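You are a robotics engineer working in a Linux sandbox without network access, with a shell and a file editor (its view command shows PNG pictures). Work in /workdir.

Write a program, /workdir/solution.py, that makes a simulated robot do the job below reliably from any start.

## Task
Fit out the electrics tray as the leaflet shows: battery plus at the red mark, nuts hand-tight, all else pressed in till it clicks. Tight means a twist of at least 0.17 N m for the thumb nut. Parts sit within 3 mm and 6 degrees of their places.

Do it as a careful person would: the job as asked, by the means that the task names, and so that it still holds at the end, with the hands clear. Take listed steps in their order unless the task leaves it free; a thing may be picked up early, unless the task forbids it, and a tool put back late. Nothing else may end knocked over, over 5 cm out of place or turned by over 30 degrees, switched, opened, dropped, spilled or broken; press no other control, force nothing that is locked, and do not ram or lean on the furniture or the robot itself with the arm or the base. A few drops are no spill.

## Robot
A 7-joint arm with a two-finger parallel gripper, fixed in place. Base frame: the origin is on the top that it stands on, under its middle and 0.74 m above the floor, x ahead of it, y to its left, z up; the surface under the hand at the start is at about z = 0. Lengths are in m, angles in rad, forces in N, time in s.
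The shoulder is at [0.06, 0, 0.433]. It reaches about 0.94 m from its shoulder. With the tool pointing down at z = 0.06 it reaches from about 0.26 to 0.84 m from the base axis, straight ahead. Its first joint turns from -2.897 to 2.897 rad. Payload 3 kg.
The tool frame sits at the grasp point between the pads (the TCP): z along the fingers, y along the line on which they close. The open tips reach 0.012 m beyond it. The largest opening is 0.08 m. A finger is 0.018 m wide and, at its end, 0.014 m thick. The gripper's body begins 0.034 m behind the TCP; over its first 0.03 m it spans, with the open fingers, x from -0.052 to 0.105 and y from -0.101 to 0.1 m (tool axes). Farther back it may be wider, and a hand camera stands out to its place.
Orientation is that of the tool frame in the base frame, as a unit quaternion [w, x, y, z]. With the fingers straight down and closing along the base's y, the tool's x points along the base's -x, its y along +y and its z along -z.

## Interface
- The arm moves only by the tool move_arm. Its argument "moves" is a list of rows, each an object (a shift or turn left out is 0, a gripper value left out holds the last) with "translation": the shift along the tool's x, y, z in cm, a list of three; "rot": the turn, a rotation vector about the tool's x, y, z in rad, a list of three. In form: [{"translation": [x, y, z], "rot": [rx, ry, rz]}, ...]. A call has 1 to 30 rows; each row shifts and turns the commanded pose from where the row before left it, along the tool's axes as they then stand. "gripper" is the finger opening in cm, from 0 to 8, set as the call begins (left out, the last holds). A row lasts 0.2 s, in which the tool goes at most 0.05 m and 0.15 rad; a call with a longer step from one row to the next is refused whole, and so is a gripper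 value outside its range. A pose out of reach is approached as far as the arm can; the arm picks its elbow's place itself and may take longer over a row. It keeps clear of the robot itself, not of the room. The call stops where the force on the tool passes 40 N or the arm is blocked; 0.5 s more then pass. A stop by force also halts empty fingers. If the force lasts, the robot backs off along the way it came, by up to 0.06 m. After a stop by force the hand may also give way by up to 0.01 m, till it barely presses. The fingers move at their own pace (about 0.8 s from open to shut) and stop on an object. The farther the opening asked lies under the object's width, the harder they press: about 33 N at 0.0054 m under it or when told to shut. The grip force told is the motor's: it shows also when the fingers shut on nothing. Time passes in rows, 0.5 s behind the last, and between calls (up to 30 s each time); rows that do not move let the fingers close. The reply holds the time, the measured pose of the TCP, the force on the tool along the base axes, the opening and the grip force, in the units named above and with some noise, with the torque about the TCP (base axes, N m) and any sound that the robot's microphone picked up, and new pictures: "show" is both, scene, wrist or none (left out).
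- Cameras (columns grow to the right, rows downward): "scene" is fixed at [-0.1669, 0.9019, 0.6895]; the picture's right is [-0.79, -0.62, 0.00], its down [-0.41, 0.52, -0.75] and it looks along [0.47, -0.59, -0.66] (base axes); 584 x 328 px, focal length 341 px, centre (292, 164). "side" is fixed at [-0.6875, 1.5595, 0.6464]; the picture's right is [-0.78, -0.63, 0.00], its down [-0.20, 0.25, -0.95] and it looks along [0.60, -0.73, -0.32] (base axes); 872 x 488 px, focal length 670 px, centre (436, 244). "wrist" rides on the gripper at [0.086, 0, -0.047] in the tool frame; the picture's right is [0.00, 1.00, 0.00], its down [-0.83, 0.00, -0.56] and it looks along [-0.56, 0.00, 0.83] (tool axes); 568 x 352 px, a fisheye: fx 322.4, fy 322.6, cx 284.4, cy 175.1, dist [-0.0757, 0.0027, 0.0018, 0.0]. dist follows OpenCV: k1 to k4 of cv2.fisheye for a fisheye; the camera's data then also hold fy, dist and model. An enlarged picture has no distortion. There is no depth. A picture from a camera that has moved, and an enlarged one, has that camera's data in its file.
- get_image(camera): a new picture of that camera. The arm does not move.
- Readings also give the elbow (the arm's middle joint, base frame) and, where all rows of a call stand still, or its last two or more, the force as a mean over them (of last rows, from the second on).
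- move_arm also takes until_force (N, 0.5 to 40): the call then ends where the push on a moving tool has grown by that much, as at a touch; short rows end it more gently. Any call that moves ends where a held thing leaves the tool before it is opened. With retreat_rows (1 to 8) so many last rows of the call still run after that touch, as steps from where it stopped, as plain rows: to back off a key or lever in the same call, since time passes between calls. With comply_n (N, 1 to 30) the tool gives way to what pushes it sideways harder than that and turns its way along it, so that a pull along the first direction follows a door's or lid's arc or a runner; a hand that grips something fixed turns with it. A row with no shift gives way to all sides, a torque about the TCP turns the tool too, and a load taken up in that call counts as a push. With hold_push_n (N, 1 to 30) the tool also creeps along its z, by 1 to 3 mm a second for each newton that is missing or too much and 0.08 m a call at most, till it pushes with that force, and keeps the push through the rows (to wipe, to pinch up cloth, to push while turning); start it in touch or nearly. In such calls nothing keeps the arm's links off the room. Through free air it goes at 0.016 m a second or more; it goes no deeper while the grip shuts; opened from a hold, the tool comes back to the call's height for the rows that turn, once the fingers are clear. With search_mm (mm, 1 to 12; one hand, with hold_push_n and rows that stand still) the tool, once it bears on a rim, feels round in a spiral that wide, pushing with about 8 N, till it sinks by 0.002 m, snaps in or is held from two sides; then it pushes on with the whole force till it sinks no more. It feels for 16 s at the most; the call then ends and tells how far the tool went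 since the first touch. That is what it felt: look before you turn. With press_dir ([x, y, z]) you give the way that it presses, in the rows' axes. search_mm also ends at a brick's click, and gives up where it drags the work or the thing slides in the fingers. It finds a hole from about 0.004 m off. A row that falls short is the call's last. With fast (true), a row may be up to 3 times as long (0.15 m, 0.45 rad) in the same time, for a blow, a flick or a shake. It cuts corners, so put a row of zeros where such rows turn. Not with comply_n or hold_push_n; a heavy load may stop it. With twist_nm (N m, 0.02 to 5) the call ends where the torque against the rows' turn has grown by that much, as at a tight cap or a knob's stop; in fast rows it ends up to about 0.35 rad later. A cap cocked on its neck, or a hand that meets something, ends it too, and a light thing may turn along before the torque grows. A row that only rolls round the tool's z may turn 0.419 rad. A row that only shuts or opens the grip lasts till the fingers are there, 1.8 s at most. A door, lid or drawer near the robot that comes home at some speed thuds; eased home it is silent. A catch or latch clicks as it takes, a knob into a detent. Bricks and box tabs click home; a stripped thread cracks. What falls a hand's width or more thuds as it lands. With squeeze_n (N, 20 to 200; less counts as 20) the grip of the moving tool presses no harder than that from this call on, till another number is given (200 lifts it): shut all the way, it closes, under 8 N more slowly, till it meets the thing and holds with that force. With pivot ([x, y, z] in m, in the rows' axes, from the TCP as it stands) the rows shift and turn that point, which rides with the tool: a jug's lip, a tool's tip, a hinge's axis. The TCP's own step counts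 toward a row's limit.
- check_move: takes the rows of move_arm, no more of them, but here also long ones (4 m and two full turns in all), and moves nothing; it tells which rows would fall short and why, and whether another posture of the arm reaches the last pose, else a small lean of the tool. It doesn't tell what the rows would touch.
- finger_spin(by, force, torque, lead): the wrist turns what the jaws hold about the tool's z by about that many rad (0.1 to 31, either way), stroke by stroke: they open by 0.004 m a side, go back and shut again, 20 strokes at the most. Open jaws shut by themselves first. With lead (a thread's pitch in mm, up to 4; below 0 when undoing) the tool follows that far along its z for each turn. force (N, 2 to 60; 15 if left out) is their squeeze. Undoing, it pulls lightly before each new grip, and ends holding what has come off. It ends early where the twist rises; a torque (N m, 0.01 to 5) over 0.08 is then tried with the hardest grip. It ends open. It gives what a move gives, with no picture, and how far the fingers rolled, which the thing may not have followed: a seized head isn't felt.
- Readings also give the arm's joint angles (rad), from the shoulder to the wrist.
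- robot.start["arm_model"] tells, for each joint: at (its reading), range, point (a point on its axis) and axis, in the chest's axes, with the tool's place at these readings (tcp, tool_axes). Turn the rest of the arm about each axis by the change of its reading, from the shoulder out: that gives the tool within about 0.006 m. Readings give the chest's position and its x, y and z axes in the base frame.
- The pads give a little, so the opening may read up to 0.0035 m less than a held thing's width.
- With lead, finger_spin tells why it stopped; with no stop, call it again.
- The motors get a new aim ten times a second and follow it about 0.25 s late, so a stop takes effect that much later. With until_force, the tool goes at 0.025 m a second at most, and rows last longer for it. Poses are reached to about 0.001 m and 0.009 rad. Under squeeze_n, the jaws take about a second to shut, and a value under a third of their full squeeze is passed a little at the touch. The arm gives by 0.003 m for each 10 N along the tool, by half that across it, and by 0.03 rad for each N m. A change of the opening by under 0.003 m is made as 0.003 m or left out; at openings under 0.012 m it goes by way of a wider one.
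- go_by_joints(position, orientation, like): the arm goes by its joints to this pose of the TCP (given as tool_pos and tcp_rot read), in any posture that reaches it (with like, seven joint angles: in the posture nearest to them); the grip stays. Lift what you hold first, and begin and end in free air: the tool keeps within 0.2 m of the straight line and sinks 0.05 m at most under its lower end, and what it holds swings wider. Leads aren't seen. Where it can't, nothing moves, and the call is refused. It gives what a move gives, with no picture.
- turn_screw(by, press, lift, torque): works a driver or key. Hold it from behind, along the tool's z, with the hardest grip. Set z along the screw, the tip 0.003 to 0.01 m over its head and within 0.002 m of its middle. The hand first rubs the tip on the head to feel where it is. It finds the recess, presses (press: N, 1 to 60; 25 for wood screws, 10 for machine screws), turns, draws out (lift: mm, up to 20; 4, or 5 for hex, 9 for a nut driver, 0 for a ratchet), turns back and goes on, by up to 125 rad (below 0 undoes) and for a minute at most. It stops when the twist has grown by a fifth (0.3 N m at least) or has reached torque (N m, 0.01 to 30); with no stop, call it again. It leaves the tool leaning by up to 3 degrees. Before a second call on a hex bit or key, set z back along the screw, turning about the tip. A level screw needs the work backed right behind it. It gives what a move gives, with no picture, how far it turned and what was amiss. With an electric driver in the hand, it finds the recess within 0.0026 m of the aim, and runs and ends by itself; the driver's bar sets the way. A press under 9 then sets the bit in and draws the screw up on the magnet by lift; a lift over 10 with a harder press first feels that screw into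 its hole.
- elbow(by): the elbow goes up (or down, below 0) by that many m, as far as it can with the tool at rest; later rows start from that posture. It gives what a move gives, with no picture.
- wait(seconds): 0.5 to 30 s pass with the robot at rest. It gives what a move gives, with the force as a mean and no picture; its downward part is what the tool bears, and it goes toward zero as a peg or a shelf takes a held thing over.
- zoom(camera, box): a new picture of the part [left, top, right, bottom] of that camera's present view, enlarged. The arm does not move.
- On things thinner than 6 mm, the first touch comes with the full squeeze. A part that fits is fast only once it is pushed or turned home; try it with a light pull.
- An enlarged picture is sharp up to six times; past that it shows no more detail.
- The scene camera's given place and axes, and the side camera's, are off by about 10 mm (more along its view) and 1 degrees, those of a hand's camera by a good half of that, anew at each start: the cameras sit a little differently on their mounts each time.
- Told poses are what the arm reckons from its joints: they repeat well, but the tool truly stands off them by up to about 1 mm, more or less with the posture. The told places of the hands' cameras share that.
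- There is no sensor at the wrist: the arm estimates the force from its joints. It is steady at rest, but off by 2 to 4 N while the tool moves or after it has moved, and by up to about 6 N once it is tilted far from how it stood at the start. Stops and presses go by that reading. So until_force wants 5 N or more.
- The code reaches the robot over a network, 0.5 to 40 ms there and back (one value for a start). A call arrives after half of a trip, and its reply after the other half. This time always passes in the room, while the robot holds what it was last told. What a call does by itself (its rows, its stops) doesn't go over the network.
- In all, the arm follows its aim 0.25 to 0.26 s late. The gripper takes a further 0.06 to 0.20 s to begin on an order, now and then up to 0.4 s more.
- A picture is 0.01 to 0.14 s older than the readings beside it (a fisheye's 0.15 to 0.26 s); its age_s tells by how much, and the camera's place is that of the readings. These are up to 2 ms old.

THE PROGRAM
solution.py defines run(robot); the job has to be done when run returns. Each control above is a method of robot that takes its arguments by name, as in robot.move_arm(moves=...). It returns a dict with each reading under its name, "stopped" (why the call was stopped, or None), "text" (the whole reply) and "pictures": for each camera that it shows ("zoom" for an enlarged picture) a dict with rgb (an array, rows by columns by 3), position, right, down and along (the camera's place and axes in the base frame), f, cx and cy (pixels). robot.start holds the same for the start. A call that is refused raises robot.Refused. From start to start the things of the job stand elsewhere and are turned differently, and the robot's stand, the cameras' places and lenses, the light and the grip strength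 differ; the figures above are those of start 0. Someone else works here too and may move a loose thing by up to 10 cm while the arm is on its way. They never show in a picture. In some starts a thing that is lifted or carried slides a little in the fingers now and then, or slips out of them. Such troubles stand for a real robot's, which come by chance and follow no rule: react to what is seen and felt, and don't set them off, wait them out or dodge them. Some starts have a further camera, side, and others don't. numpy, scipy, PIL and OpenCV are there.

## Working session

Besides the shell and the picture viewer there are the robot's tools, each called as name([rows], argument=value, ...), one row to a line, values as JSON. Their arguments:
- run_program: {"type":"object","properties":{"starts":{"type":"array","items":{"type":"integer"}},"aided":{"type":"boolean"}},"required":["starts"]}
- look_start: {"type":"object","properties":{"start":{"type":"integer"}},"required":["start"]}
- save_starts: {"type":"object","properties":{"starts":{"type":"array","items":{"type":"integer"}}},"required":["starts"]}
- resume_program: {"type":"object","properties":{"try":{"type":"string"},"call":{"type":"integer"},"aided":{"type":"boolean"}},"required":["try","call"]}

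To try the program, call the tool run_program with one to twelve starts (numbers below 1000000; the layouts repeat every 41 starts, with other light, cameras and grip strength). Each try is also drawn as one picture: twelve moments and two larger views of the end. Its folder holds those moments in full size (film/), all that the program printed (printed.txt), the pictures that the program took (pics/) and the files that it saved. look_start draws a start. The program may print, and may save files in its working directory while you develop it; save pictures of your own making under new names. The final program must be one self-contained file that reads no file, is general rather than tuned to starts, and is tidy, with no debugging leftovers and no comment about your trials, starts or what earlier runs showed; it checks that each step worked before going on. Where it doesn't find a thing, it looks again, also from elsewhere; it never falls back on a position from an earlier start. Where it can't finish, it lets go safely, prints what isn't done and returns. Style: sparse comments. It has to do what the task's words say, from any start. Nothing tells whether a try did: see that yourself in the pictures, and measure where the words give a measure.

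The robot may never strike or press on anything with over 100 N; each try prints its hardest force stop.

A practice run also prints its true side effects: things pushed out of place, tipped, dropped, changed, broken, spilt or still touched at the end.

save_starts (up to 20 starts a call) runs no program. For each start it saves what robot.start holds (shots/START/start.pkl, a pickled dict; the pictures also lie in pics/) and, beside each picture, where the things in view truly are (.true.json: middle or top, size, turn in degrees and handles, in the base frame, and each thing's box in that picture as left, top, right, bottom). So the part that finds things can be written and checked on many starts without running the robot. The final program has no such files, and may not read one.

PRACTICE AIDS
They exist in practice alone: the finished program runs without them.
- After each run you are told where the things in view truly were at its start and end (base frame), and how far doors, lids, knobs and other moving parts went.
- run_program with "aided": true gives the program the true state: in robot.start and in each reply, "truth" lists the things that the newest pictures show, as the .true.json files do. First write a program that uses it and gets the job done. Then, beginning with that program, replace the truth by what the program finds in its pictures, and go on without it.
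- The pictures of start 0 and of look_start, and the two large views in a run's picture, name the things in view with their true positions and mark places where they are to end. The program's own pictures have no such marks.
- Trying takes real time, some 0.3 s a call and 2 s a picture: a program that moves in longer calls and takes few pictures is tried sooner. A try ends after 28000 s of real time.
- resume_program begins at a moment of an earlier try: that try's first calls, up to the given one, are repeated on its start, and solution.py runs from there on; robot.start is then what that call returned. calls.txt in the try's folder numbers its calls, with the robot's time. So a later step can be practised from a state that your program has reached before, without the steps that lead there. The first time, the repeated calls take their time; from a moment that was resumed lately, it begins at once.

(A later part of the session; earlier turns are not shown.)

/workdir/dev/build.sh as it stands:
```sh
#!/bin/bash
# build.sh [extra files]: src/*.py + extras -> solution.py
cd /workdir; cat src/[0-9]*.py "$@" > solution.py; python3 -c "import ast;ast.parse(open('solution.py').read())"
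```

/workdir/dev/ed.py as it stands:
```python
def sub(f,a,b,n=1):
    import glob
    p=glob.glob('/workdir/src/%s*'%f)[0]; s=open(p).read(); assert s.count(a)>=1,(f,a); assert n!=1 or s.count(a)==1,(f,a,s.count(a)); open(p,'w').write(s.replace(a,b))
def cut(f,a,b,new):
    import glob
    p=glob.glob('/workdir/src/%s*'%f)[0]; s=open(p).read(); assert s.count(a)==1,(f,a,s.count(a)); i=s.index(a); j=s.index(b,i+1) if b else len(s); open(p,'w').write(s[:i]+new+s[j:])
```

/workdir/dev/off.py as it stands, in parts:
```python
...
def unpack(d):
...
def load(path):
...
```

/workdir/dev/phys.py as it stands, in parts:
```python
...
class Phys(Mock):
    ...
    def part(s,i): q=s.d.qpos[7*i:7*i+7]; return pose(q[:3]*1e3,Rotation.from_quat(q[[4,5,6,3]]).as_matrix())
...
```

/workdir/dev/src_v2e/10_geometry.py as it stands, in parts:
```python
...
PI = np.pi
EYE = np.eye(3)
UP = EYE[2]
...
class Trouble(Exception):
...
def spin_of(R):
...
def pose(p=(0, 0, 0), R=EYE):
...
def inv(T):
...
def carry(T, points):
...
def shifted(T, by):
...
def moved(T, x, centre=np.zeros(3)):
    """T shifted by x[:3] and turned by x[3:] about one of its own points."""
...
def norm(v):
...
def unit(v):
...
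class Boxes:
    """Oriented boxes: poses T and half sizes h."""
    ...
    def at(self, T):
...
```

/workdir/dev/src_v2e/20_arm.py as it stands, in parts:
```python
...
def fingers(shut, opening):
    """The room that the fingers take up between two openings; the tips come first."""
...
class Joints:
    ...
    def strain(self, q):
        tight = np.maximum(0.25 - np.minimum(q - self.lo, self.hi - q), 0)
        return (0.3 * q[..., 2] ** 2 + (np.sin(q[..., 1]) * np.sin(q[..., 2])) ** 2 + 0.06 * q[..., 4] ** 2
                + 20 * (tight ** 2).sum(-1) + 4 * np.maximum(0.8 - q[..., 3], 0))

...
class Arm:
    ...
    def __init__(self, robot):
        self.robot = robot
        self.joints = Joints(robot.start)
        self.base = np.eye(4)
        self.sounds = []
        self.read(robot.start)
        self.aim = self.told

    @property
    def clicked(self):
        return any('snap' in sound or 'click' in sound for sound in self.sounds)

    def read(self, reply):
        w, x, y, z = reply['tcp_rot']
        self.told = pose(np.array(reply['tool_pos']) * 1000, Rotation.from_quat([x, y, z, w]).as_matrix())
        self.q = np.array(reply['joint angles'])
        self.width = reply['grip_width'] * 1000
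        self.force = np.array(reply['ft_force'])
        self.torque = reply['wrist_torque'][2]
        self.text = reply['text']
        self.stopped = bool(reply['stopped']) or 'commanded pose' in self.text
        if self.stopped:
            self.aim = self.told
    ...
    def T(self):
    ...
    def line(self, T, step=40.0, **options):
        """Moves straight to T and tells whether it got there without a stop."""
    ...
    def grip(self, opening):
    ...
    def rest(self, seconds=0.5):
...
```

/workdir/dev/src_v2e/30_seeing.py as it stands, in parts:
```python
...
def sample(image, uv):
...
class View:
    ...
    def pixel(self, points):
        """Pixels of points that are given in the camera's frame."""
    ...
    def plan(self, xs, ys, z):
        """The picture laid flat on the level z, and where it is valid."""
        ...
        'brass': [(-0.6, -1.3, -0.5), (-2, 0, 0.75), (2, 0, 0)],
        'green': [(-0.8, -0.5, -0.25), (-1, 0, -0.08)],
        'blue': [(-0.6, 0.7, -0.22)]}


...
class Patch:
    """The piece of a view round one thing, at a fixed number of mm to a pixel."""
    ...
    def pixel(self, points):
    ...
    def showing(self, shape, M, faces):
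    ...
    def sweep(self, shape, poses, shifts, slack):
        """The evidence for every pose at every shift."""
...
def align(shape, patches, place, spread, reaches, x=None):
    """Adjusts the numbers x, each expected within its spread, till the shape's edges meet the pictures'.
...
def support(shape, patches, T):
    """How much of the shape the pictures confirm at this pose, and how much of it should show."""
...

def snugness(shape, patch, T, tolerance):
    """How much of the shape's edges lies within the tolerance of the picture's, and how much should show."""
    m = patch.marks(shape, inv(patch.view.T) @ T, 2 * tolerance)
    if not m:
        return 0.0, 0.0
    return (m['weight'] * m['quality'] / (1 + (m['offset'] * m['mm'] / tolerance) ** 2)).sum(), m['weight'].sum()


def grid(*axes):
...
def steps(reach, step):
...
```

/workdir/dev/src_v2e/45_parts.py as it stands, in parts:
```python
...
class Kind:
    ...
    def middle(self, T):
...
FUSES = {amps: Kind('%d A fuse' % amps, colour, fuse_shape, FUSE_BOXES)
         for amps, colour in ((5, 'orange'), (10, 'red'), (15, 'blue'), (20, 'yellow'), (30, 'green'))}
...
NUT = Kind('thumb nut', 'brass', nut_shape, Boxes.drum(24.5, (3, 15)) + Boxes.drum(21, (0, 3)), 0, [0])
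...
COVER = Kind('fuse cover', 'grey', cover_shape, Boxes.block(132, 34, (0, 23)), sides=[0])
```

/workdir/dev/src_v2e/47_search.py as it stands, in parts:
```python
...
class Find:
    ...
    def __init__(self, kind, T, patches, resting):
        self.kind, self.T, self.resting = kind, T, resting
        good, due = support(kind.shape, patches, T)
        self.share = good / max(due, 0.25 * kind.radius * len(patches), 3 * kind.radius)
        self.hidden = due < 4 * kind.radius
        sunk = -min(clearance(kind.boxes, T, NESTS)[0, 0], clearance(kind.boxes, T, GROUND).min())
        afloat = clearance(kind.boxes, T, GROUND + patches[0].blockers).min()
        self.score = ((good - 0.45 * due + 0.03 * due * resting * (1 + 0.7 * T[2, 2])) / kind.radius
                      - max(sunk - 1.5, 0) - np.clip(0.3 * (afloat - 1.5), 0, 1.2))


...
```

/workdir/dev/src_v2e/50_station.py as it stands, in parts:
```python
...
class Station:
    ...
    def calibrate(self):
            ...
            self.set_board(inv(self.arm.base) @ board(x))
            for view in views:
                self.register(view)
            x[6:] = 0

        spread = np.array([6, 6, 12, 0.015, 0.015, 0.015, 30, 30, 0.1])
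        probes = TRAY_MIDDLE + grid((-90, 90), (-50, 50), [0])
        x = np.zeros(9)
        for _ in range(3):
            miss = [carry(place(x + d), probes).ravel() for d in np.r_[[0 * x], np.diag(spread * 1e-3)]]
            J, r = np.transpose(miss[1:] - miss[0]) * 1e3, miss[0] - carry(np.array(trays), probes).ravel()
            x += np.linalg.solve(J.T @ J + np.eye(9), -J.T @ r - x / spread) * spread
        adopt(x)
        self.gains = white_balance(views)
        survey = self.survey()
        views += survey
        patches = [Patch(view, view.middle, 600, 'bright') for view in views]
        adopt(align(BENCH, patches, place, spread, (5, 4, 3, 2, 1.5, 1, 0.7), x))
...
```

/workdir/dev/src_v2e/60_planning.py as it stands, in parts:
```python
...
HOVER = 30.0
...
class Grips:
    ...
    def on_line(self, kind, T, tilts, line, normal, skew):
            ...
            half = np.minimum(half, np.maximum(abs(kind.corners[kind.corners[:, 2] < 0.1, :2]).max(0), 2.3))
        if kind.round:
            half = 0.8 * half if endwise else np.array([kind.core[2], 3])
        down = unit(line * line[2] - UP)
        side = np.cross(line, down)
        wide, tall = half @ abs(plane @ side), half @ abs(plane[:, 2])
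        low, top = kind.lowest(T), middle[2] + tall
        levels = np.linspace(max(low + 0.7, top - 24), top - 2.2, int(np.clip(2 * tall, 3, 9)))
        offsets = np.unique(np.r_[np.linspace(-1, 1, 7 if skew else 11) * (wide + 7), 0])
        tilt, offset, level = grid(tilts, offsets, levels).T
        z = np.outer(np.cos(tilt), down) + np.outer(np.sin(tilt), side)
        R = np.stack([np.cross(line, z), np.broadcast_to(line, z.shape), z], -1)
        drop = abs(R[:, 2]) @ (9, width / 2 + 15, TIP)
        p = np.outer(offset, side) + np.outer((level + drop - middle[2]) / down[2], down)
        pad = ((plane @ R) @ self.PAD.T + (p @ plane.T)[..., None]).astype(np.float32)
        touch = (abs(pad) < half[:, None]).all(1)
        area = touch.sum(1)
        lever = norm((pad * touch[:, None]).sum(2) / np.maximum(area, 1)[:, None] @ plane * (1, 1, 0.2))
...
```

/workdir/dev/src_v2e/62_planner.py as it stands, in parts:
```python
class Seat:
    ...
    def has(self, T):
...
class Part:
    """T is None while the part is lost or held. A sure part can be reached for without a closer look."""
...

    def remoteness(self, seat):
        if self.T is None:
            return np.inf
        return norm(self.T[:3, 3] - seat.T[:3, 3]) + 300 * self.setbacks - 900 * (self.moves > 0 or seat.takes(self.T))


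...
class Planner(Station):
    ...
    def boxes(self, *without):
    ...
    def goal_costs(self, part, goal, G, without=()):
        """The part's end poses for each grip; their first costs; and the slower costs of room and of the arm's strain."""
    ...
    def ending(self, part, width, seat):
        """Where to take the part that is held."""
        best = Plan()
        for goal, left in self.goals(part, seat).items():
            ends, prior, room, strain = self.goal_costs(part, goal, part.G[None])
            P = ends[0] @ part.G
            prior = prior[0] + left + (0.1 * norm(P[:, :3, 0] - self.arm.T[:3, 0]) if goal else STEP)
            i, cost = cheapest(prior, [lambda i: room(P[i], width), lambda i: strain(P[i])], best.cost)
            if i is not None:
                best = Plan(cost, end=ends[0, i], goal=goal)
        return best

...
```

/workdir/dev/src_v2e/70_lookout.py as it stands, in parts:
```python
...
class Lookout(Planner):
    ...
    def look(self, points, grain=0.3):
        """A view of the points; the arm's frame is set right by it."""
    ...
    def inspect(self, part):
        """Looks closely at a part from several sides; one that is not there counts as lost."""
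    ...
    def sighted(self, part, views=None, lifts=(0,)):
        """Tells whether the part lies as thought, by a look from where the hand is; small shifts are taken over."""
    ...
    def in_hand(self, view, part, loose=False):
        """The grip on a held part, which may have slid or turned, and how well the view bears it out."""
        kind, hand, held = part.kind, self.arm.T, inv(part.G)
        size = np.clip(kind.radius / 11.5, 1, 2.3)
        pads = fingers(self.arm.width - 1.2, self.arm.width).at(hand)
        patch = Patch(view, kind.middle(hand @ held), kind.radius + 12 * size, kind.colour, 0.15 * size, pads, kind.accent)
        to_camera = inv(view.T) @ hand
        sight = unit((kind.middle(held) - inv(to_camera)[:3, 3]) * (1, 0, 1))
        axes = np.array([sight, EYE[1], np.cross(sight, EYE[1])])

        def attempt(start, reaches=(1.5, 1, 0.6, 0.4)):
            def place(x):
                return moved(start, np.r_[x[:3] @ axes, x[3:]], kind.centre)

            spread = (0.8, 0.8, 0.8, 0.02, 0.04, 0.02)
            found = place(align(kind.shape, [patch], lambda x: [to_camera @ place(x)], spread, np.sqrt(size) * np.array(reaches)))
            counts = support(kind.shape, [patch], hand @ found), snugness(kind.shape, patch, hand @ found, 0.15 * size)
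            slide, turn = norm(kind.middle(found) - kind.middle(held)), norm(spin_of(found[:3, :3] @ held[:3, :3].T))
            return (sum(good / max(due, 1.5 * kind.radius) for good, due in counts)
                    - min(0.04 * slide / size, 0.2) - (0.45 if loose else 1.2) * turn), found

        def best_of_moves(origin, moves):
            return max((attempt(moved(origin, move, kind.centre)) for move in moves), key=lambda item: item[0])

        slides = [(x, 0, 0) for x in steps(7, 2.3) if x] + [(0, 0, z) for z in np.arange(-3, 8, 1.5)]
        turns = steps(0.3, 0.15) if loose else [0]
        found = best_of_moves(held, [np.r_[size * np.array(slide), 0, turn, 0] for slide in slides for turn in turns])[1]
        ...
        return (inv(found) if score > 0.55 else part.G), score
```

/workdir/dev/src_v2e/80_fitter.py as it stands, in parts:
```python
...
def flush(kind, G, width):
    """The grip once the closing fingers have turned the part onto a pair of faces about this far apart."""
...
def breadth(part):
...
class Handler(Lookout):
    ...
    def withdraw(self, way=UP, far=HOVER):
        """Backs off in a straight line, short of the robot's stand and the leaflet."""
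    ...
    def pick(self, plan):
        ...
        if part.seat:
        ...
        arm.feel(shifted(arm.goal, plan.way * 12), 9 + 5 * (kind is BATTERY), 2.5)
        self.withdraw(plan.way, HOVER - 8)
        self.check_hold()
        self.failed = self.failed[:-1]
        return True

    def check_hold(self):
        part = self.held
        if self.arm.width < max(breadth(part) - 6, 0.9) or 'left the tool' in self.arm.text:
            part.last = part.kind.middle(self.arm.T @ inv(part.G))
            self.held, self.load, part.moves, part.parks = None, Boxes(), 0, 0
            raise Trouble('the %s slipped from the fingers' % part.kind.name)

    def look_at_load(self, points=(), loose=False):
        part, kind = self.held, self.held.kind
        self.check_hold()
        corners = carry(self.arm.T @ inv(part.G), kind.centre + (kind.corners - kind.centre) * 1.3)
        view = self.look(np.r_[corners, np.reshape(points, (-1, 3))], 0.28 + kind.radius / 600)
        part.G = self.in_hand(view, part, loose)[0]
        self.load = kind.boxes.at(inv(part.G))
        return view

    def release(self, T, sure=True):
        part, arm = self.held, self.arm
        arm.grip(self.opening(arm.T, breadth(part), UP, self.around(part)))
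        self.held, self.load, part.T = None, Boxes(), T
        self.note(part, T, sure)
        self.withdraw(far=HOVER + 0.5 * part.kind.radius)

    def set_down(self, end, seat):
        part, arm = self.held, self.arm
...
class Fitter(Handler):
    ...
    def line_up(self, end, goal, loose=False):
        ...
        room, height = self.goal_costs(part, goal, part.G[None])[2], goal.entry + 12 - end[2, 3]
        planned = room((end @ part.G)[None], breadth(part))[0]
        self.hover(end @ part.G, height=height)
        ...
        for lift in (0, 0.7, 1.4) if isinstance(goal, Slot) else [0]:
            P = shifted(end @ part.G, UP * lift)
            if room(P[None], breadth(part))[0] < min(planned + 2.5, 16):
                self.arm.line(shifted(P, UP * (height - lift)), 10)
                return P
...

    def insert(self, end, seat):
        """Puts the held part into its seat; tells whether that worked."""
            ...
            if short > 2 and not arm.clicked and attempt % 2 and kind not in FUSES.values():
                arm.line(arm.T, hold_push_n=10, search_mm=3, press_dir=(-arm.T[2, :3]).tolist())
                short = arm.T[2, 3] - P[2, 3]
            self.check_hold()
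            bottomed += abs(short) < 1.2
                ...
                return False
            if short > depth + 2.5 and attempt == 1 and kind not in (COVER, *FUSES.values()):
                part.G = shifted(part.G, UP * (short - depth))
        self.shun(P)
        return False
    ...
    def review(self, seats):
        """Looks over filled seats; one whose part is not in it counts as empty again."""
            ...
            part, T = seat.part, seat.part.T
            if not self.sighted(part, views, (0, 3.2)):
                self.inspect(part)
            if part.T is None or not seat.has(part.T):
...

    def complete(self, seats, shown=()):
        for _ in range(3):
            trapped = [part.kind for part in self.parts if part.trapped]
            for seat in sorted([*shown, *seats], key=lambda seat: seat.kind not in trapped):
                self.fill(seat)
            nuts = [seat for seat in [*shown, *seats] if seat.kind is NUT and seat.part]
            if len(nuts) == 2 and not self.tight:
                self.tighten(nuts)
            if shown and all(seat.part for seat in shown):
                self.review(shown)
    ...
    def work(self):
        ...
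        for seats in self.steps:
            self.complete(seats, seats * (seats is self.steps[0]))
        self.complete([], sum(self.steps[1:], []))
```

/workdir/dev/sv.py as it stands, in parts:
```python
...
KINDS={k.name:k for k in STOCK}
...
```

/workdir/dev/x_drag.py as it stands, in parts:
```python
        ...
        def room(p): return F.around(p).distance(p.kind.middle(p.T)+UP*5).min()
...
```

```bash
cd /workdir/dev; cp e.py ihs.py; cat > e.py <<'E'
from ed import *
# 1 review
sub('80',"""            if not self.sighted(part, views, (0, 3.2)):
                self.inspect(part)""","""            if not (self.sighted(part, views, [0] if part.kind is COVER else [0, 3.2]) and seat.has(part.T)):
                self.inspect(part)""")
sub('80',"""        for _ in range(3):
            trapped =""","""        for attempt in range(3):
            trapped =""")
sub('80',"if shown and all(seat.part for seat in shown):","if shown and attempt < 2 and all(seat.part for seat in shown):")
sub('80',"""            nuts = [seat for seat in [*shown, *seats] if seat.kind is NUT and seat.part]""","""            nuts = [seat for seat in seats if seat.kind is NUT and seat.part]""")
sub('80',"""            for seat in sorted([*shown, *seats], key=lambda seat: seat.kind not in trapped):""","""            for seat in sorted(seats, key=lambda seat: seat.kind not in trapped):""")
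sub('80',"""            if shown and attempt < 2 and all(seat.part for seat in shown):
                self.review(shown)
            if all(seat.part for seat in [*shown, *seats]):""","""            if review and attempt < 2 and all(seat.part for seat in seats):
                self.review(seats)
            if all(seat.part for seat in seats):""")
sub('80',"def complete(self, seats, shown=()):","def complete(self, seats, review):")
sub('80',"""            self.complete(seats, seats * (seats is self.steps[0]))
        self.complete([], sum(self.steps[1:], []))""","""            self.complete(seats, seats is self.steps[0])
        self.complete([seat for seats in self.steps[1:] for seat in seats if seat.clicks], True)""")
# 2 stuck
sub('80',"""        self.withdraw(plan.way, HOVER - 8)
        self.check_hold()
""","""        self.withdraw(plan.way, HOVER - 8)
        self.check_hold()
        if arm.stopped and arm.T[2, 3] < P[2, 3] + 10:
            self.release(arm.T @ inv(part.G), False)
            raise Trouble('the %s is stuck' % kind.name)
""")
# 3 hue
sub('30',"""        'green': [(-0.8, -0.5, -0.25), (-1, 0, -0.08)],
        'blue': [(-0.6, 0.7, -0.22)]}
""","""        'green': [(-0.8, -0.5, -0.25), (-1, 0, -0.08), (0, -1, 0.25)],
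        'blue': [(-0.6, 0.7, -0.22)]}
WHEEL = {'red': -0.14, 'orange': -1.08, 'yellow': -1.42, 'green': -2.39, 'blue': 2.19}
""")
sub('30',"""def snugness(""","""def off_colour(shape, patches, T, colour):
    \"\"\"Whether the faces that show are clearly nearer to another colour of the wheel.\"\"\"
    levels = []
    for patch in patches:
        index, p = patch.showing(shape, inv(patch.view.T) @ T, True)[:2]
        if len(index):
            levels += list(sample(patch.image, patch.pixel(p)[:, None])[shape.toned[index] > 0, 0] / patch.FINE)
    if len(levels) < 5:
        return False
    hue = np.median(np.array(levels) @ (1, -1, 0, 0)) + 1j * np.median(np.array(levels) @ (0, -1, 1, 0))
    off = {name: abs(np.angle(hue * np.exp(-1j * angle))) for name, angle in WHEEL.items()}
    return abs(hue) > 0.3 and off[colour] > min(off.values()) + 0.12


def snugness(""")
sub('47',"""        good, due = support(kind.shape, patches, T)
""","""        good, due = support(kind.shape, patches, T)
        if kind in FUSES.values() and off_colour(kind.shape, patches, T, kind.colour):
            good /= 2
""")
# 4 check_hold
sub('80',"""        if self.arm.width < max(breadth(part) - 6, 0.9) or 'left the tool' in self.arm.text:""","""        if self.arm.width < 0.9 or 'left the tool' in self.arm.text:""")
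sub('80',"""            raise Trouble('the %s slipped from the fingers' % part.kind.name)
""","""            raise Trouble('the %s slipped from the fingers' % part.kind.name)
        if self.arm.width < breadth(part) - 6:
            part.G = flush(part.kind, part.G, self.arm.width)
""")
# 5 wrist
sub('20',"""        tight = np.maximum(0.25 - np.minimum(q - self.lo, self.hi - q), 0)
""","""        tight = np.maximum(0.25 - np.minimum(q - self.lo, self.hi - q), 0)
        flipped = np.maximum(abs(q[..., 4]) - 1.4, 0) * np.clip((0.45 - q[..., 5]) / 0.3, 0, 1)
""")
sub('20',"+ 4 * np.maximum(0.8 - q[..., 3], 0))","+ 4 * np.maximum(0.8 - q[..., 3], 0) + 8 * flipped)")
# 7 skew
sub('60',"""        offsets = np.unique(np.r_[np.linspace(-1, 1, 7 if skew else 11) * (wide + 7), 0])
""","""        farthest = wide - 9 if skew and wide > 20 else np.inf
        offsets = np.unique(np.r_[np.linspace(-1, 1, 7 if skew else 11) * (wide + 7), 0].clip(-farthest, farthest))
""")
# centred
sub('62',"""    def remoteness(self, seat):""","""    @property
    def centred(self):
        \"\"\"The grip as the fingers have it: they have some play on the hand, and go with the part.\"\"\"
        reach = carry(inv(self.G), self.kind.corners)[:, 1]
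        return self.G @ pose(EYE[1] * (reach.max() + reach.min()) / 2)

    def remoteness(self, seat):""")
sub('62',"""            ends, prior, room, strain = self.goal_costs(part, goal, part.G[None])
            P = ends[0] @ part.G
""","""            ends, prior, room, strain = self.goal_costs(part, goal, part.centred[None])
            P = ends[0] @ part.centred
""")
sub('80',"planned = room((end @ part.G)[None], breadth(part))[0]","planned = room((end @ part.centred)[None], breadth(part))[0]")
sub('80',"""            P = shifted(end @ part.G, UP * lift)
            if room(P[None], breadth(part))[0] < min(planned + 2.5, 16):
""","""            if room(shifted(end @ part.centred, UP * lift)[None], breadth(part))[0] < min(planned + 2.5, 16):
                P = shifted(end @ part.G, UP * lift)
""")
# insert
sub('80',"""                arm.line(arm.T, hold_push_n=10, search_mm=3, press_dir=(-arm.T[2, :3]).tolist())
                short = arm.T[2, 3] - P[2, 3]
""","""                short = self.grope(P, seat)
""")
sub('80',"""    def insert(self, end, seat):""","""    def grope(self, P, seat):
        \"\"\"Feels round for the seat with the held part; returns how far it is left short.\"\"\"
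        arm, level = self.arm, self.arm.T[2, 3]
        arm.line(arm.T, hold_push_n=10, search_mm=3, press_dir=(-arm.T[2, :3]).tolist())
        if seat.clicks and not arm.clicked and arm.T[2, 3] < level - 2:
            arm.line(shifted(arm.T, UP * (P[2, 3] - 8 - arm.T[2, 3])), 1.2, until_force=16)
        return arm.T[2, 3] - P[2, 3]

    def insert(self, end, seat):""")
sub('80',"""            if short > depth + 2.5 and attempt == 1 and kind not in (COVER, *FUSES.values()):
                part.G = shifted(part.G, UP * (short - depth))
""","""            if short < -2.5:
                part.G = shifted(part.G, UP * short)
            elif short > depth + 2.5 and attempt == 1 and kind not in (COVER, *FUSES.values()):
                part.G = shifted(part.G, UP * (short - depth))
""")
E
python3 e.py; cat > iht.py <<'E'
from sv import *
cases=pickle.load(open('/tmp/ih.pkl','rb'))
def new(self, view, part, loose=False, mode=1):
    kind, hand = part.kind, self.arm.T
    held = inv(part.centred)
    size = np.clip(kind.radius / 11.5, 1, 2.3)
    pads = fingers(self.arm.width - 1.2, self.arm.width).at(hand)
    patch = Patch(view, kind.middle(hand @ held), kind.radius + 12 * size, kind.colour, 0.15 * size, pads, kind.accent)
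    to_camera = inv(view.T) @ hand
    sight = unit((kind.middle(held) - inv(to_camera)[:3, 3]) * (1, 0, 1))
    axes = np.array([sight, EYE[1], np.cross(sight, EYE[1])])

    def attempt(start, reaches=(1.5, 1, 0.6, 0.4)):
        def place(x):
            return moved(start, np.r_[x[:3] @ axes, x[3:]], kind.centre)

        spread = (0.8, 0.8, 0.8, 0.02, 0.04, 0.02)
        found = place(align(kind.shape, [patch], lambda x: [to_camera @ place(x)], spread, np.sqrt(size) * np.array(reaches)))
        counts = support(kind.shape, [patch], hand @ found), snugness(kind.shape, patch, hand @ found, 0.15 * size)
        slide, turn = norm((kind.middle(found) - kind.middle(held))[::2]), norm(spin_of(found[:3, :3] @ held[:3, :3].T))
        return (sum(good / max(due, 1.5 * kind.radius) for good, due in counts)
                - min(0.04 * slide / size, 0.2) - (0.45 if loose else 1.2) * turn), found

    def best_of_moves(origin, moves):
        return max((attempt(moved(origin, move, kind.centre)) for move in moves), key=lambda item: item[0])
    turns = steps(0.3, 0.15) if loose else [0]
    def polish(found):
        found = best_of_moves(found, [np.r_[size * far * sight, 0, 0, 0] for far in steps(6,1.2)])[1]
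        return best_of_moves(found, [(0, y, 0, 0, turn, 0) for y in steps(1.3, 1.3) for turn in steps(0.12, 0.12)])
    if mode==1:
        slides = [(x, 0, 0) for x in steps(7, 2.3) if x] + [(0, 0, z) for z in np.arange(-3, 8, 1.5)]
        score,found = polish(best_of_moves(held, [np.r_[size * np.array(slide), 0, turn, 0] for slide in slides for turn in turns])[1])
    elif mode==2:
        slides = grid(steps(6,3),[0],steps(7.5,1.5))@axes
        score,found = polish(best_of_moves(held, [np.r_[size * np.array(slide), 0, turn, 0] for slide in slides for turn in turns])[1])
    elif mode in(3,4):
        moves=size*grid(steps(6.75,0.75),steps(1.2,1.2)/size,steps(6.75,0.75))@axes
        poses=np.array([moved(held,(0,0,0,0,turn,0),kind.centre) for turn in (steps(0.3,0.1) if loose else steps(0.06,0.06))])
        sc=patch.sweep(kind.shape,hand@poses,moves@hand[:3,:3].T,0.6*size)
        starts=[held]
        for _ in range(6):
            i,j=np.unravel_index(sc.argmax(),sc.shape); starts.append(shifted(poses[i],moves[j]))
            sc[:,norm((moves-moves[j])@axes.T/(2.5,1.5,1.2))<size]=-1e9
        score,found=max(map(attempt,starts),key=lambda item:item[0])
        if mode==4: score,found=polish(found)
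    return (inv(found) if score > 0.55 else part.G), score
class A: pass
class Fk:
    seams=Lookout.seams; play=Lookout.play
def setup(c):
    run,i,d,m,info=c; v=unpack(d); v.blockers=Boxes(*d['blockers']); F=Fk(); F.arm=A(); F.arm.T=m['tool']; F.arm.width=info[1]
    return v,F,Part(KINDS[m['held'][0]])
if __name__=='__main__':
    rng=np.random.default_rng(0); sel=[c for c in cases if (c[4][2] is None or norm(c[4][2])<2.3)]
    fuses=[c for c in sel if 'A fuse' in c[3]['held'][0]]; rest=[c for c in sel if 'A fuse' not in c[3]['held'][0]]
    sel=[fuses[i] for i in rng.permutation(len(fuses))[:150]]+[rest[i] for i in rng.permutation(len(rest))[:110]]
    half=int(sys.argv[1]); out=[]
    for n,c in enumerate(sel):
        a=rng.uniform(0,2*PI); r=rng.uniform(0.4,1)*(rng.random()<0.7); y=rng.choice([-1.3,0,1.3]); t=rng.normal()*0.04*(r>0)
        if n%2!=half: continue
        v,F,p=setup(c); k=p.kind; p.G=c[3]['G2']; ref,s=Lookout.in_hand(F,v,p)
        if s<1.0 or norm(k.middle(inv(ref))-k.middle(inv(p.G)))>1.2: continue
        mag=r*(6 if k.radius<18 else 15); d=np.array([np.cos(a),0,abs(np.sin(a))])*mag
        p.G=ref; G0=inv(moved(inv(p.centred),np.r_[-d+EYE[1]*y,0,t,0],k.centre)); res=[]
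        for f in tuple((lambda F,v,p,m=m:new(F,v,p,False,m)) for m in (1,2,3,4)):
            p.G=G0; t0=time.time(); G,s2=f(F,v,p); e=inv(G)[:3,3]-inv(ref)[:3,3]; e=F.arm.T[:3,:3]@e
            res.append((norm(e[:2]),abs(e[2]),s2,time.time()-t0))
        out.append((('thick' if c[4][1]<8 else 'wide') if 'A fuse' in k.name else k.name,mag,np.array(res)))
    pickle.dump(out,open('/tmp/iht%d.pkl'%half,'wb'))
E
head -12 sv.py; export OMP_NUM_THREADS=1 OPENBLAS_NUM_THREADS=1; ./build.sh; time (python3 iht.py 0 & python3 iht.py 1; wait); python3 ihs.py
```

```text
# sv.py run ids... : contact sheet of spy views with overlays
from dims import *
KINDS={k.name:k for k in STOCK}
def spy(run):
    D=pickle.load(open(glob.glob('/workdir/runs/%s/spy.pkl'%run)[0],'rb')); return D
def getview(D,i):
    d,m=D['views'][i]; v=unpack(d); v.blockers=Boxes(*d['blockers']); v.meta=m; return v
if __name__=='__main__':
    D=spy(sys.argv[1]); ims=[]; size=int(os.environ.get('SZ',480)); ov=int(os.environ.get('OV',1))
    for a in sys.argv[2:]:
        i,*rest=a.split(':'); v=getview(D,int(i)); m=v.meta; shapes=[]
        if m.get('find'): shapes.append((KINDS[m['find'][0]].shape,m['find'][1]))
bar            0 1 bad [0 0 0 0] verybad [0 0 0 0] med [0.52 0.52 0.37 0.52] t [0.28 0.6  0.17 0.33]
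bar            1 5 bad [3 2 0 0] verybad [3 2 0 0] med [1.46 0.19 0.23 0.06] t [0.24 0.5  0.13 0.27]
battery        1 7 bad [6 3 0 0] verybad [6 3 0 0] med [3.84 0.15 0.11 0.04] t [0.36 0.77 0.21 0.42]
black cap      1 5 bad [1 2 2 2] verybad [0 2 1 2] med [0.35 1.08 0.95 0.43] t [0.19 0.42 0.09 0.21]
flasher        0 3 bad [0 0 0 0] verybad [0 0 0 0] med [0.14 0.14 0.07 0.14] t [0.2  0.45 0.08 0.21]
flasher        1 8 bad [3 4 2 0] verybad [2 1 0 0] med [0.63 0.99 0.74 0.19] t [0.22 0.48 0.1  0.22]
fuse cover     0 4 bad [0 0 0 0] verybad [0 0 0 0] med [0.01 0.01 0.08 0.01] t [0.21 0.46 0.13 0.26]
fuse cover     1 17 bad [10 10  5  5] verybad [10 10  4  3] med [3.54 1.98 0.08 0.09] t [0.22 0.48 0.15 0.28]
ignition unit  0 2 bad [0 0 0 0] verybad [0 0 0 0] med [0.27 0.27 0.17 0.27] t [0.19 0.43 0.11 0.22]
ignition unit  1 4 bad [2 0 1 1] verybad [2 0 1 0] med [1.36 0.53 0.46 0.5 ] t [0.2  0.44 0.1  0.22]
red cap        1 2 bad [1 1 0 1] verybad [0 0 0 0] med [1.1  0.87 0.29 0.78] t [0.2  0.43 0.1  0.21]
regulator      1 4 bad [4 1 0 0] verybad [4 1 0 0] med [8.18 1.   0.22 0.46] t [0.4  0.87 0.15 0.41]
relay          0 3 bad [0 0 0 0] verybad [0 0 0 0] med [0.07 0.07 0.07 0.07] t [0.21 0.47 0.1  0.22]
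relay          1 11 bad [4 5 7 4] verybad [3 3 1 0] med [1.01 0.99 1.47 0.55] t [0.22 0.48 0.1  0.23]
thick          0 1 bad [1 0 1 1] verybad [0 0 0 0] med [1.59 0.96 1.25 1.18] t [0.19 0.43 0.11 0.23]
thick          1 8 bad [8 6 7 7] verybad [5 5 4 5] med [3.26 2.51 2.83 2.67] t [0.19 0.4  0.11 0.21]
thumb nut      0 2 bad [0 0 0 0] verybad [0 0 0 0] med [0.16 0.16 0.1  0.08] t [0.25 0.52 0.12 0.25]
thumb nut      1 1 bad [0 0 0 0] verybad [0 0 0 0] med [0.44 0.26 0.48 0.3 ] t [0.23 0.48 0.11 0.24]
wide           0 38 bad [1 1 1 1] verybad [0 0 0 0] med [0.17 0.17 0.07 0.17] t [0.2  0.43 0.1  0.22]
wide           1 77 bad [20 18 25 19] verybad [7 8 8 7] med [0.44 0.52 0.68 0.59] t [0.2  0.43 0.1  0.22]
real	2m7.545s
user	4m6.221s
sys	0m1.046s
```

```bash
cd /workdir/dev; python3 - <<'E'
s=open('iht.py').read()
a=s.index("    if mode==1:"); b=s.index("    return (inv(found) if score")
s=s[:a]+'''    if mode==0: score,found=attempt(inv(self.ref))
    else:
        moves=size*grid(steps(6.75,0.75),steps(1.2,1.2)/size,steps(6.75,0.75))@axes
        poses=np.array([moved(held,(0,0,0,0,turn,0),kind.centre) for turn in (steps(0.3,0.1) if loose else steps(0.06,0.06))])
        sc=patch.sweep(kind.shape,hand@poses,moves@hand[:3,:3].T,(0.6 if mode!=3 else 0.35)*size)
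        starts=[held]
        for _ in range(12 if mode>1 else 6):
            i,j=np.unravel_index(sc.argmax(),sc.shape); starts.append(shifted(poses[i],moves[j]))
            sc[:,norm((moves-moves[j])@axes.T/(2.5,1.5,1.2))<size]=-1e9
        score,found=max(map(attempt,starts),key=lambda item:item[0])
        score,found=polish(found)
        if mode==4: score,found=polish(found)
'''+s[b:]
s=s.replace("for m in (1,2,3,4)","for m in (0,1,2,3,4)").replace("p.G=ref; G0","p.G=F.ref=ref; G0")
open('iht.py','w').write(s)
E
export OMP_NUM_THREADS=1 OPENBLAS_NUM_THREADS=1; time (python3 iht.py 0 & python3 iht.py 1; wait); python3 ihs.py; python3 - <<'E'
import pickle,numpy as np
np.set_printoptions(precision=2,suppress=True,linewidth=170)
out=sum([pickle.load(open('/tmp/iht%d.pkl'%h,'rb')) for h in(0,1)],[])
for g,mag,r in out:
    if r[4,0]>1.6: print(g,'%.1f'%mag,r[:,0],r[4,1].round(1),r[:,2])
E
```

```text
bar            0 1 bad [0 0 0 0 0] verybad [0 0 0 0 0] med [0.13 0.52 0.52 0.52 0.86] t [0.02 0.33 0.38 0.36 0.52]Traceback (most recent call last):
  File "/workdir/dev/iht.py", line 1, in <module>
    from sv import *
  File "/workdir/dev/sv.py", line 3, in <module>
    KINDS={k.name:k for k in STOCK}
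                             ^^^^^
NameError: name 'STOCK' is not defined

real	2m21.089s
user	2m20.539s
sys	0m0.933s
Traceback (most recent call last):
  File "/workdir/dev/ihs.py", line 6, in <module>
    r=np.array([o[2] for o in out if o[0]==g and (o[1]>0)==sl])
ValueError: setting an array element with a sequence. The requested array has an inhomogeneous shape after 1 dimensions. The detected shape was (5,) + inhomogeneous part.
Traceback (most recent call last):
  File "<stdin>", line 5, in <module>
IndexError: index 4 is out of bounds for axis 0 with size 4
```

```bash
cd /workdir/dev; head -5 dims.py; export OMP_NUM_THREADS=1 OPENBLAS_NUM_THREADS=1; ls -l /tmp/iht?.pkl; h=$(ls -tr /tmp/iht?.pkl | head -1 | tr -dc 0-9); python3 iht.py $h; python3 ihs.py; cat > ihf.py <<'E'
import pickle,numpy as np
np.set_printoptions(precision=2,suppress=True,linewidth=170)
out=sum([pickle.load(open('/tmp/iht%d.pkl'%h,'rb')) for h in(0,1)],[])
for g,mag,r in out:
    if r[4,0]>1.6: print(g,'%.1f'%mag,r[:,0],r[4,1].round(1),r[:,2])
E
python3 ihf.py
```

```text
from mock import *
np.set_printoptions(precision=2,suppress=True,linewidth=170)
def draw(img,view,shape,T,colour=(0,255,0),off=(0,0),k=1):
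    M=inv(view.T)@T; shown,rim=shape.seen_from(inv(M)[:3,3]); idx=np.nonzero(shown)[0]
    idx=idx[shape.kind[idx]!=4]; pa=Patch.__new__(Patch); pa.view=view; p,n,_=pa.outline(shape,M,idx,rim[idx])
-rw-r--r-- 1 agent agent 17948 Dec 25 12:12 /tmp/iht0.pkl
-rw-r--r-- 1 agent agent 21010 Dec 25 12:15 /tmp/iht1.pkl
bar            0 1 bad [0 0 0 0 0] verybad [0 0 0 0 0] med [0.13 0.52 0.52 0.52 0.86] t [0.02 0.33 0.38 0.36 0.52]
bar            1 5 bad [0 0 0 0 1] verybad [0 0 0 0 0] med [0.05 0.06 0.06 0.12 0.06] t [0.01 0.27 0.32 0.31 0.46]
battery        1 7 bad [0 0 0 0 0] verybad [0 0 0 0 0] med [0.03 0.04 0.04 0.04 0.04] t [0.02 0.41 0.46 0.46 0.66]
black cap      1 5 bad [0 2 2 2 2] verybad [0 2 2 0 2] med [0.08 0.43 0.43 0.43 0.52] t [0.01 0.2  0.23 0.23 0.35]
flasher        0 3 bad [0 0 0 0 0] verybad [0 0 0 0 0] med [0.08 0.14 0.14 0.14 0.2 ] t [0.01 0.19 0.23 0.23 0.34]
flasher        1 8 bad [0 0 0 0 0] verybad [0 0 0 0 0] med [0.07 0.19 0.19 0.19 0.19] t [0.01 0.22 0.27 0.26 0.39]
fuse cover     0 4 bad [0 0 0 0 0] verybad [0 0 0 0 0] med [0.01 0.01 0.01 0.01 0.01] t [0.01 0.25 0.29 0.29 0.41]
fuse cover     1 17 bad [0 5 5 5 5] verybad [0 3 4 4 4] med [0.04 0.09 0.09 0.09 0.08] t [0.01 0.27 0.31 0.3  0.43]
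ignition unit  0 2 bad [0 0 0 0 0] verybad [0 0 0 0 0] med [0.09 0.27 0.27 0.27 0.36] t [0.01 0.21 0.25 0.25 0.35]
ignition unit  1 4 bad [0 1 1 1 2] verybad [0 0 0 0 0] med [0.08 0.5  0.5  0.5  0.64] t [0.01 0.22 0.25 0.24 0.35]
red cap        1 2 bad [0 1 1 1 0] verybad [0 0 0 0 0] med [0.03 0.78 0.78 0.78 0.33] t [0.01 0.21 0.24 0.25 0.36]
regulator      1 4 bad [0 0 0 0 0] verybad [0 0 0 0 0] med [0.08 0.46 0.46 0.46 0.5 ] t [0.02 0.38 0.44 0.45 0.69]
relay          0 3 bad [0 0 0 0 0] verybad [0 0 0 0 0] med [0.05 0.07 0.07 0.07 0.15] t [0.01 0.22 0.26 0.26 0.38]
relay          1 11 bad [0 4 4 4 3] verybad [0 0 0 0 0] med [0.06 0.55 0.55 0.55 0.59] t [0.01 0.22 0.26 0.26 0.39]
thick          0 1 bad [0 1 1 1 1] verybad [0 0 0 0 0] med [0.15 1.18 1.18 1.18 1.11] t [0.01 0.22 0.25 0.25 0.38]
thick          1 8 bad [0 7 7 7 6] verybad [0 5 5 5 5] med [0.1  2.67 2.67 2.85 3.18] t [0.01 0.21 0.24 0.24 0.34]
thumb nut      0 2 bad [0 0 0 0 0] verybad [0 0 0 0 0] med [0.03 0.08 0.08 0.08 0.09] t [0.01 0.25 0.29 0.28 0.42]
thumb nut      1 1 bad [0 0 0 0 0] verybad [0 0 0 0 0] med [0.1  0.3  0.3  0.4  0.24] t [0.01 0.25 0.26 0.27 0.4 ]
wide           0 38 bad [0 1 1 1 0] verybad [0 0 0 0 0] med [0.07 0.17 0.17 0.17 0.24] t [0.01 0.21 0.24 0.24 0.35]
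wide           1 77 bad [ 0 19 20 18 17] verybad [0 7 7 8 6] med [0.06 0.59 0.49 0.44 0.5 ] t [0.01 0.21 0.25 0.24 0.36]
thick 5.3 [0.07 2.24 2.24 2.24 3.24] 3.8 [1.   1.19 1.19 1.19 1.23]
wide 4.5 [0.1  1.6  1.6  2.53 2.65] 2.1 [1.38 1.4  1.4  1.41 1.41]
wide 5.2 [0.06 3.59 3.59 3.59 2.34] 1.2 [1.29 1.33 1.33 1.33 1.34]
thick 3.3 [0.1  3.19 3.19 3.19 3.13] 0.6 [1.56 1.52 1.52 1.52 1.51]
wide 3.8 [0.16 1.42 1.42 1.64 1.71] 0.0 [1.36 1.45 1.45 1.45 1.45]
wide 2.7 [0.03 2.2  2.2  2.2  2.26] 1.4 [1.51 1.61 1.61 1.61 1.61]
wide 5.6 [0.02 1.8  1.8  2.39 1.71] 0.6 [1.34 1.37 1.37 1.37 1.36]
wide 4.8 [0.1  2.07 2.07 2.07 1.96] 0.9 [1.57 1.68 1.68 1.68 1.68]
wide 3.1 [0.5  3.25 3.25 2.89 2.57] 2.2 [1.36 1.54 1.54 1.55 1.55]
wide 5.1 [0.12 3.8  3.8  3.8  3.67] 2.5 [1.29 1.53 1.53 1.53 1.53]
fuse cover 14.2 [0.05 2.17 2.25 2.17 2.24] 0.1 [1.74 1.75 1.75 1.75 1.75]
fuse cover 12.0 [0.05 1.61 3.18 8.11 3.19] 9.4 [1.44 1.39 1.43 1.4  1.43]
bar 7.0 [0.02 0.06 0.06 0.33 1.79] 0.4 [1.4  1.4  1.4  1.43 1.38]
fuse cover 7.0 [0.02 7.6  7.6  7.6  7.59] 0.3 [1.47 1.74 1.74 1.74 1.74]
relay 12.1 [0.02 2.29 2.29 2.29 2.17] 1.0 [1.27 1.35 1.35 1.35 1.35]
thick 4.1 [0.05 2.82 2.82 4.52 4.38] 1.2 [1.2  1.29 1.29 1.34 1.32]
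thick 5.4 [0.1  7.16 7.16 7.16 7.21] 7.2 [1.24 1.38 1.38 1.38 1.38]
thick 5.3 [0.15 4.68 4.68 4.68 4.74] 4.3 [1.25 1.47 1.47 1.47 1.47]
wide 4.0 [0.01 3.03 3.03 3.01 3.25] 2.0 [1.49 1.6  1.6  1.6  1.6 ]
thick 2.5 [0.12 2.51 2.51 2.51 2.47] 2.9 [1.15 1.14 1.14 1.14 1.15]
wide 4.4 [0.04 6.36 6.36 6.87 6.42] 2.2 [1.14 1.31 1.31 1.31 1.31]
wide 5.3 [0.07 3.91 3.91 3.91 3.99] 3.3 [1.35 1.41 1.41 1.41 1.41]
relay 7.2 [0.22 1.21 1.21 2.19 1.63] 0.2 [1.52 1.56 1.56 1.53 1.55]
fuse cover 9.5 [0.04 3.02 3.02 3.02 3.01] 7.3 [1.49 1.51 1.51 1.51 1.51]
black cap 2.5 [0.01 2.92 2.92 2.13 2.92] 2.4 [1.2  1.18 1.18 1.17 1.18]
black cap 4.1 [0.11 2.71 2.71 2.49 2.66] 2.3 [1.1  1.31 1.31 1.3  1.3 ]
fuse cover 7.6 [0.05 4.02 5.73 7.69 5.76] 13.8 [1.65 1.21 1.24 1.22 1.24]
```

```bash
cd /workdir/dev; python3 - <<'E'
s=open('iht.py').read()
s=s.replace("- min(0.04 * slide / size, 0.2) -","- pen(slide/size) -")
s=s.replace("    def attempt(start,","    pen=[lambda s:0,lambda s:min(0.04*s,0.2),lambda s:0.1*np.tanh(s/2)+0.005*s,lambda s:0.16*np.tanh(s/2),lambda s:0.02*s][mode]\n    def attempt(start,")
s=s.replace("(0.6 if mode!=3 else 0.35)*size","0.5*size").replace("range(12 if mode>1 else 6)","range(9)").replace("        if mode==4: score,found=polish(found)\n","")
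open('iht.py','w').write(s)
E
export OMP_NUM_THREADS=1 OPENBLAS_NUM_THREADS=1; time (python3 iht.py 0 & sleep 3; python3 iht.py 1; wait); python3 ihs.py
```

```text
bar            0 1 bad [0 0 0 0 0] verybad [0 0 0 0 0] med [0.13 0.52 0.52 0.52 0.52] t [0.02 0.34 0.35 0.37 0.36]
bar            1 5 bad [0 0 0 0 0] verybad [0 0 0 0 0] med [0.05 0.06 0.06 0.06 0.06] t [0.01 0.29 0.28 0.29 0.28]
battery        1 7 bad [0 0 0 0 0] verybad [0 0 0 0 0] med [0.03 0.04 0.04 0.04 0.04] t [0.02 0.43 0.44 0.45 0.44]
black cap      1 5 bad [0 2 2 2 2] verybad [0 2 2 2 2] med [0.08 0.43 0.43 0.43 0.43] t [0.01 0.22 0.22 0.22 0.22]
flasher        0 3 bad [0 0 0 0 0] verybad [0 0 0 0 0] med [0.08 0.14 0.14 0.14 0.14] t [0.01 0.23 0.22 0.22 0.23]
flasher        1 8 bad [0 0 1 1 0] verybad [0 0 0 0 0] med [0.07 0.19 0.19 0.19 0.19] t [0.01 0.24 0.24 0.23 0.24]
fuse cover     0 4 bad [0 0 0 0 0] verybad [0 0 0 0 0] med [0.01 0.01 0.01 0.01 0.01] t [0.01 0.26 0.26 0.27 0.27]
fuse cover     1 17 bad [0 5 5 5 4] verybad [0 4 4 4 3] med [0.04 0.09 0.09 0.09 0.07] t [0.01 0.28 0.29 0.29 0.28]
ignition unit  0 2 bad [0 0 0 0 0] verybad [0 0 0 0 0] med [0.09 0.27 0.27 0.27 0.27] t [0.01 0.22 0.21 0.21 0.21]
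ignition unit  1 4 bad [0 1 1 1 1] verybad [0 0 0 0 0] med [0.08 0.5  0.5  0.5  0.5 ] t [0.01 0.23 0.23 0.23 0.23]
red cap        1 2 bad [0 1 1 1 0] verybad [0 0 0 0 0] med [0.03 0.78 0.77 0.77 0.29] t [0.01 0.22 0.22 0.22 0.22]
regulator      1 4 bad [0 0 0 0 0] verybad [0 0 0 0 0] med [0.08 0.46 0.46 0.46 0.46] t [0.02 0.42 0.41 0.41 0.41]
relay          0 3 bad [0 0 0 0 0] verybad [0 0 0 0 0] med [0.05 0.07 0.07 0.07 0.07] t [0.01 0.22 0.23 0.23 0.23]
relay          1 11 bad [0 4 5 5 4] verybad [0 0 0 0 0] med [0.06 0.55 0.64 0.37 0.64] t [0.01 0.24 0.24 0.24 0.24]
thick          0 1 bad [0 1 1 0 1] verybad [0 0 0 0 0] med [0.15 1.18 1.18 0.02 1.18] t [0.01 0.24 0.23 0.24 0.23]
thick          1 8 bad [0 7 7 7 7] verybad [0 5 5 4 5] med [0.1  2.67 2.67 2.53 3.01] t [0.01 0.24 0.24 0.24 0.24]
thumb nut      0 2 bad [0 0 0 0 0] verybad [0 0 0 0 0] med [0.03 0.08 0.08 0.08 0.08] t [0.01 0.27 0.27 0.27 0.27]
thumb nut      1 1 bad [0 0 0 0 0] verybad [0 0 0 0 0] med [0.1 0.3 0.3 0.3 0.3] t [0.01 0.26 0.26 0.26 0.25]
wide           0 38 bad [0 1 0 0 2] verybad [0 0 0 0 1] med [0.07 0.17 0.17 0.17 0.18] t [0.01 0.24 0.24 0.24 0.24]
wide           1 77 bad [ 0 20 16 16 16] verybad [0 7 6 5 6] med [0.06 0.58 0.4  0.4  0.45] t [0.01 0.24 0.24 0.24 0.24]
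real	2m10.606s
user	4m6.766s
sys	0m1.318s
```

```bash
cd /workdir/dev; cat > e.py <<'E'
from ed import *
sub('70',"kind, hand, held = part.kind, self.arm.T, inv(part.G)","kind, hand, held = part.kind, self.arm.T, inv(part.centred)")
cut('70',"        def attempt(start, reaches",None,'''        def attempt(start):
            def place(x):
                return moved(start, np.r_[x[:3] @ axes, x[3:]], kind.centre)

            spread, reaches = (0.8, 0.8, 0.8, 0.02, 0.04, 0.02), np.sqrt(size) * np.array([1.5, 1, 0.6, 0.4])
            found = place(align(kind.shape, [patch], lambda x: [to_camera @ place(x)], spread, reaches))
            counts = support(kind.shape, [patch], hand @ found), snugness(kind.shape, patch, hand @ found, 0.15 * size)
            slide, turn = norm((kind.middle(found) - kind.middle(held))[::2]), norm(spin_of(found[:3, :3] @ held[:3, :3].T))
            return (sum(good / max(due, 1.5 * kind.radius) for good, due in counts)
                    - 0.16 * np.tanh(slide / size / 2) - (0.45 if loose else 1.2) * turn), found

        def best_of_moves(origin, moves):
            return max((attempt(moved(origin, move, kind.centre)) for move in moves), key=lambda item: item[0])

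        slides = grid(size * steps(6.75, 0.75), steps(1.2, 1.2), size * steps(6.75, 0.75))
        turns = grid([0], steps(0.3, 0.1) if loose else steps(0.06, 0.06), [0])
        poses = np.array([moved(held, np.r_[0, 0, 0, turn], kind.centre) for turn in turns])
        votes, moves = patch.sweep(kind.shape, hand @ poses, slides @ axes @ hand[:3, :3].T, 0.5 * size), [np.zeros(6)]
        for _ in range(9):
            i, j = np.unravel_index(votes.argmax(), votes.shape)
            moves.append(np.r_[slides[j] @ axes, turns[i]])
            votes[:, norm((slides - slides[j]) / (2.5, 1.5, 1.2)) < size] = -np.inf
        found = best_of_moves(held, moves)[1]
        found = best_of_moves(found, [np.r_[size * far * sight, 0, 0, 0] for far in steps(6, 1.2)])[1]
        score, found = best_of_moves(found, [(0, y, 0, 0, turn, 0) for y in steps(1.3, 1.3) for turn in steps(0.12, 0.12)])
        return (inv(found) if score > 0.55 else part.G), score
''')
cut('80',"    def look_at_load(self","    def release(",'''    def look_at_load(self, points=(), loose=False):
        """Finds the grip on the held part; if it shows badly, also from higher up, before another background."""
        part, kind, grips = self.held, self.held.kind, []
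        for attempt in range(2):
            if attempt:
                self.withdraw(far=20)
            self.check_hold()
            corners = carry(self.arm.T @ inv(part.G), kind.centre + (kind.corners - kind.centre) * 1.3)
            view = self.look(np.r_[corners, np.reshape(points, (-1, 3))], 0.28 + kind.radius / 600)
            grips.append(self.in_hand(view, part, loose))
            if grips[0][1] > (1.12 if kind in FUSES.values() else 0.9):
                break
        part.G = max(grips, key=lambda grip: grip[1])[0]
        self.load = kind.boxes.at(inv(part.G))
        return view

''')
E
python3 e.py; ./build.sh; cat sim.py | head -60
```

```text
# planner-only simulation on detected poses
from det import *
def deg(P): return '%+d'%round(np.degrees(np.arccos(np.clip(-P[2,2],-1,1)))*np.sign(P[2,0]+1e-9))
def setup(st):
    S=Planner(Mock(st if os.path.exists('/workdir/shots/%d'%st) else 0)); S.set_board(board_of(st)); S.furnish(Boxes(*pickle.load(open('leaf.pkl','rb'))[st]))
    for i,d in enumerate(pickle.load(open('det_%d.pkl'%st,'rb'))):
        p=Part(ORDER[i][1]); p.T=d[1]; S.parts.append(p)
    return S
def simulate(st,only=None):
    S=setup(st); out=[]; t00=time.time(); n=0
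    for k,seat in enumerate(sum(leaflet(),[])):
        cands=[p for p in S.parts if p.kind is seat.kind and not p.seat and p.T is not None]
        if not cands: continue
        part=cands[0]; log=[]; t0=time.time()
        for step in range(7 if only is None or k in only else 0):
            S.slots={}
            plan=S.next_step(part,seat)
            if plan.cost==np.inf: log.append('STUCK'); break
            p=plan.part; nm='' if p is part else '[%s]'%p.kind.name[:7]; n+=1
            if plan.push is not None: p.T=shifted(p.T,plan.push-unit(plan.push)*2.5); log.append('%spush%s:%.1f'%(nm,plan.push[:2].round(),plan.cost)); continue
            f='f' if p.kind in FUSES.values() and plan.width<9 else ''
            if plan.goal is seat: log.append('%s%s>%s:%.1f'%(f,deg(plan.P),deg(plan.end@plan.G),plan.cost)); break
            p.moves+=1; p.G=plan.G
            if plan.goal:
                log.append('%s%s>%s^%.0f@S%d:%.1f'%(f,deg(plan.P),deg(plan.end@plan.G),plan.end[2,3]-plan.goal.T[2,3],plan.goal.T[0,3],plan.cost)); p.T=plan.goal.T; continue
            T0=p.T; p.T=None
            try: T=S.free_spot(p,plan.end,plan.width,p.kind.middle(T0),seat if p is part else None)
            except Trouble: log.append('NOSPOT'); break
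            p.T=T; log.append('%s%s%s%s>%s@%d,%d%s:%.1f'%(nm,f,'' if plan.flush else '~',deg(plan.P),deg(T@plan.G),*p.kind.middle(T)[:2],'U' if T[2,2]>.9 else 'L',plan.cost))
        part.T=seat.T; part.seat=seat
        if log: out.append('%s %s%s'%(seat.kind.name[:6].strip(),' '.join(log),' (%.0fs)'%(time.time()-t0) if time.time()-t0>8 else ''))
    print(st,'%.0fs'%(time.time()-t00),n,' | '.join(out),flush=True)
if __name__=='__main__':
    only=None if sys.argv[1]=='all' else list(map(int,sys.argv[1].split(',')))
    for st in sys.argv[2:]: simulate(int(st),only)
```

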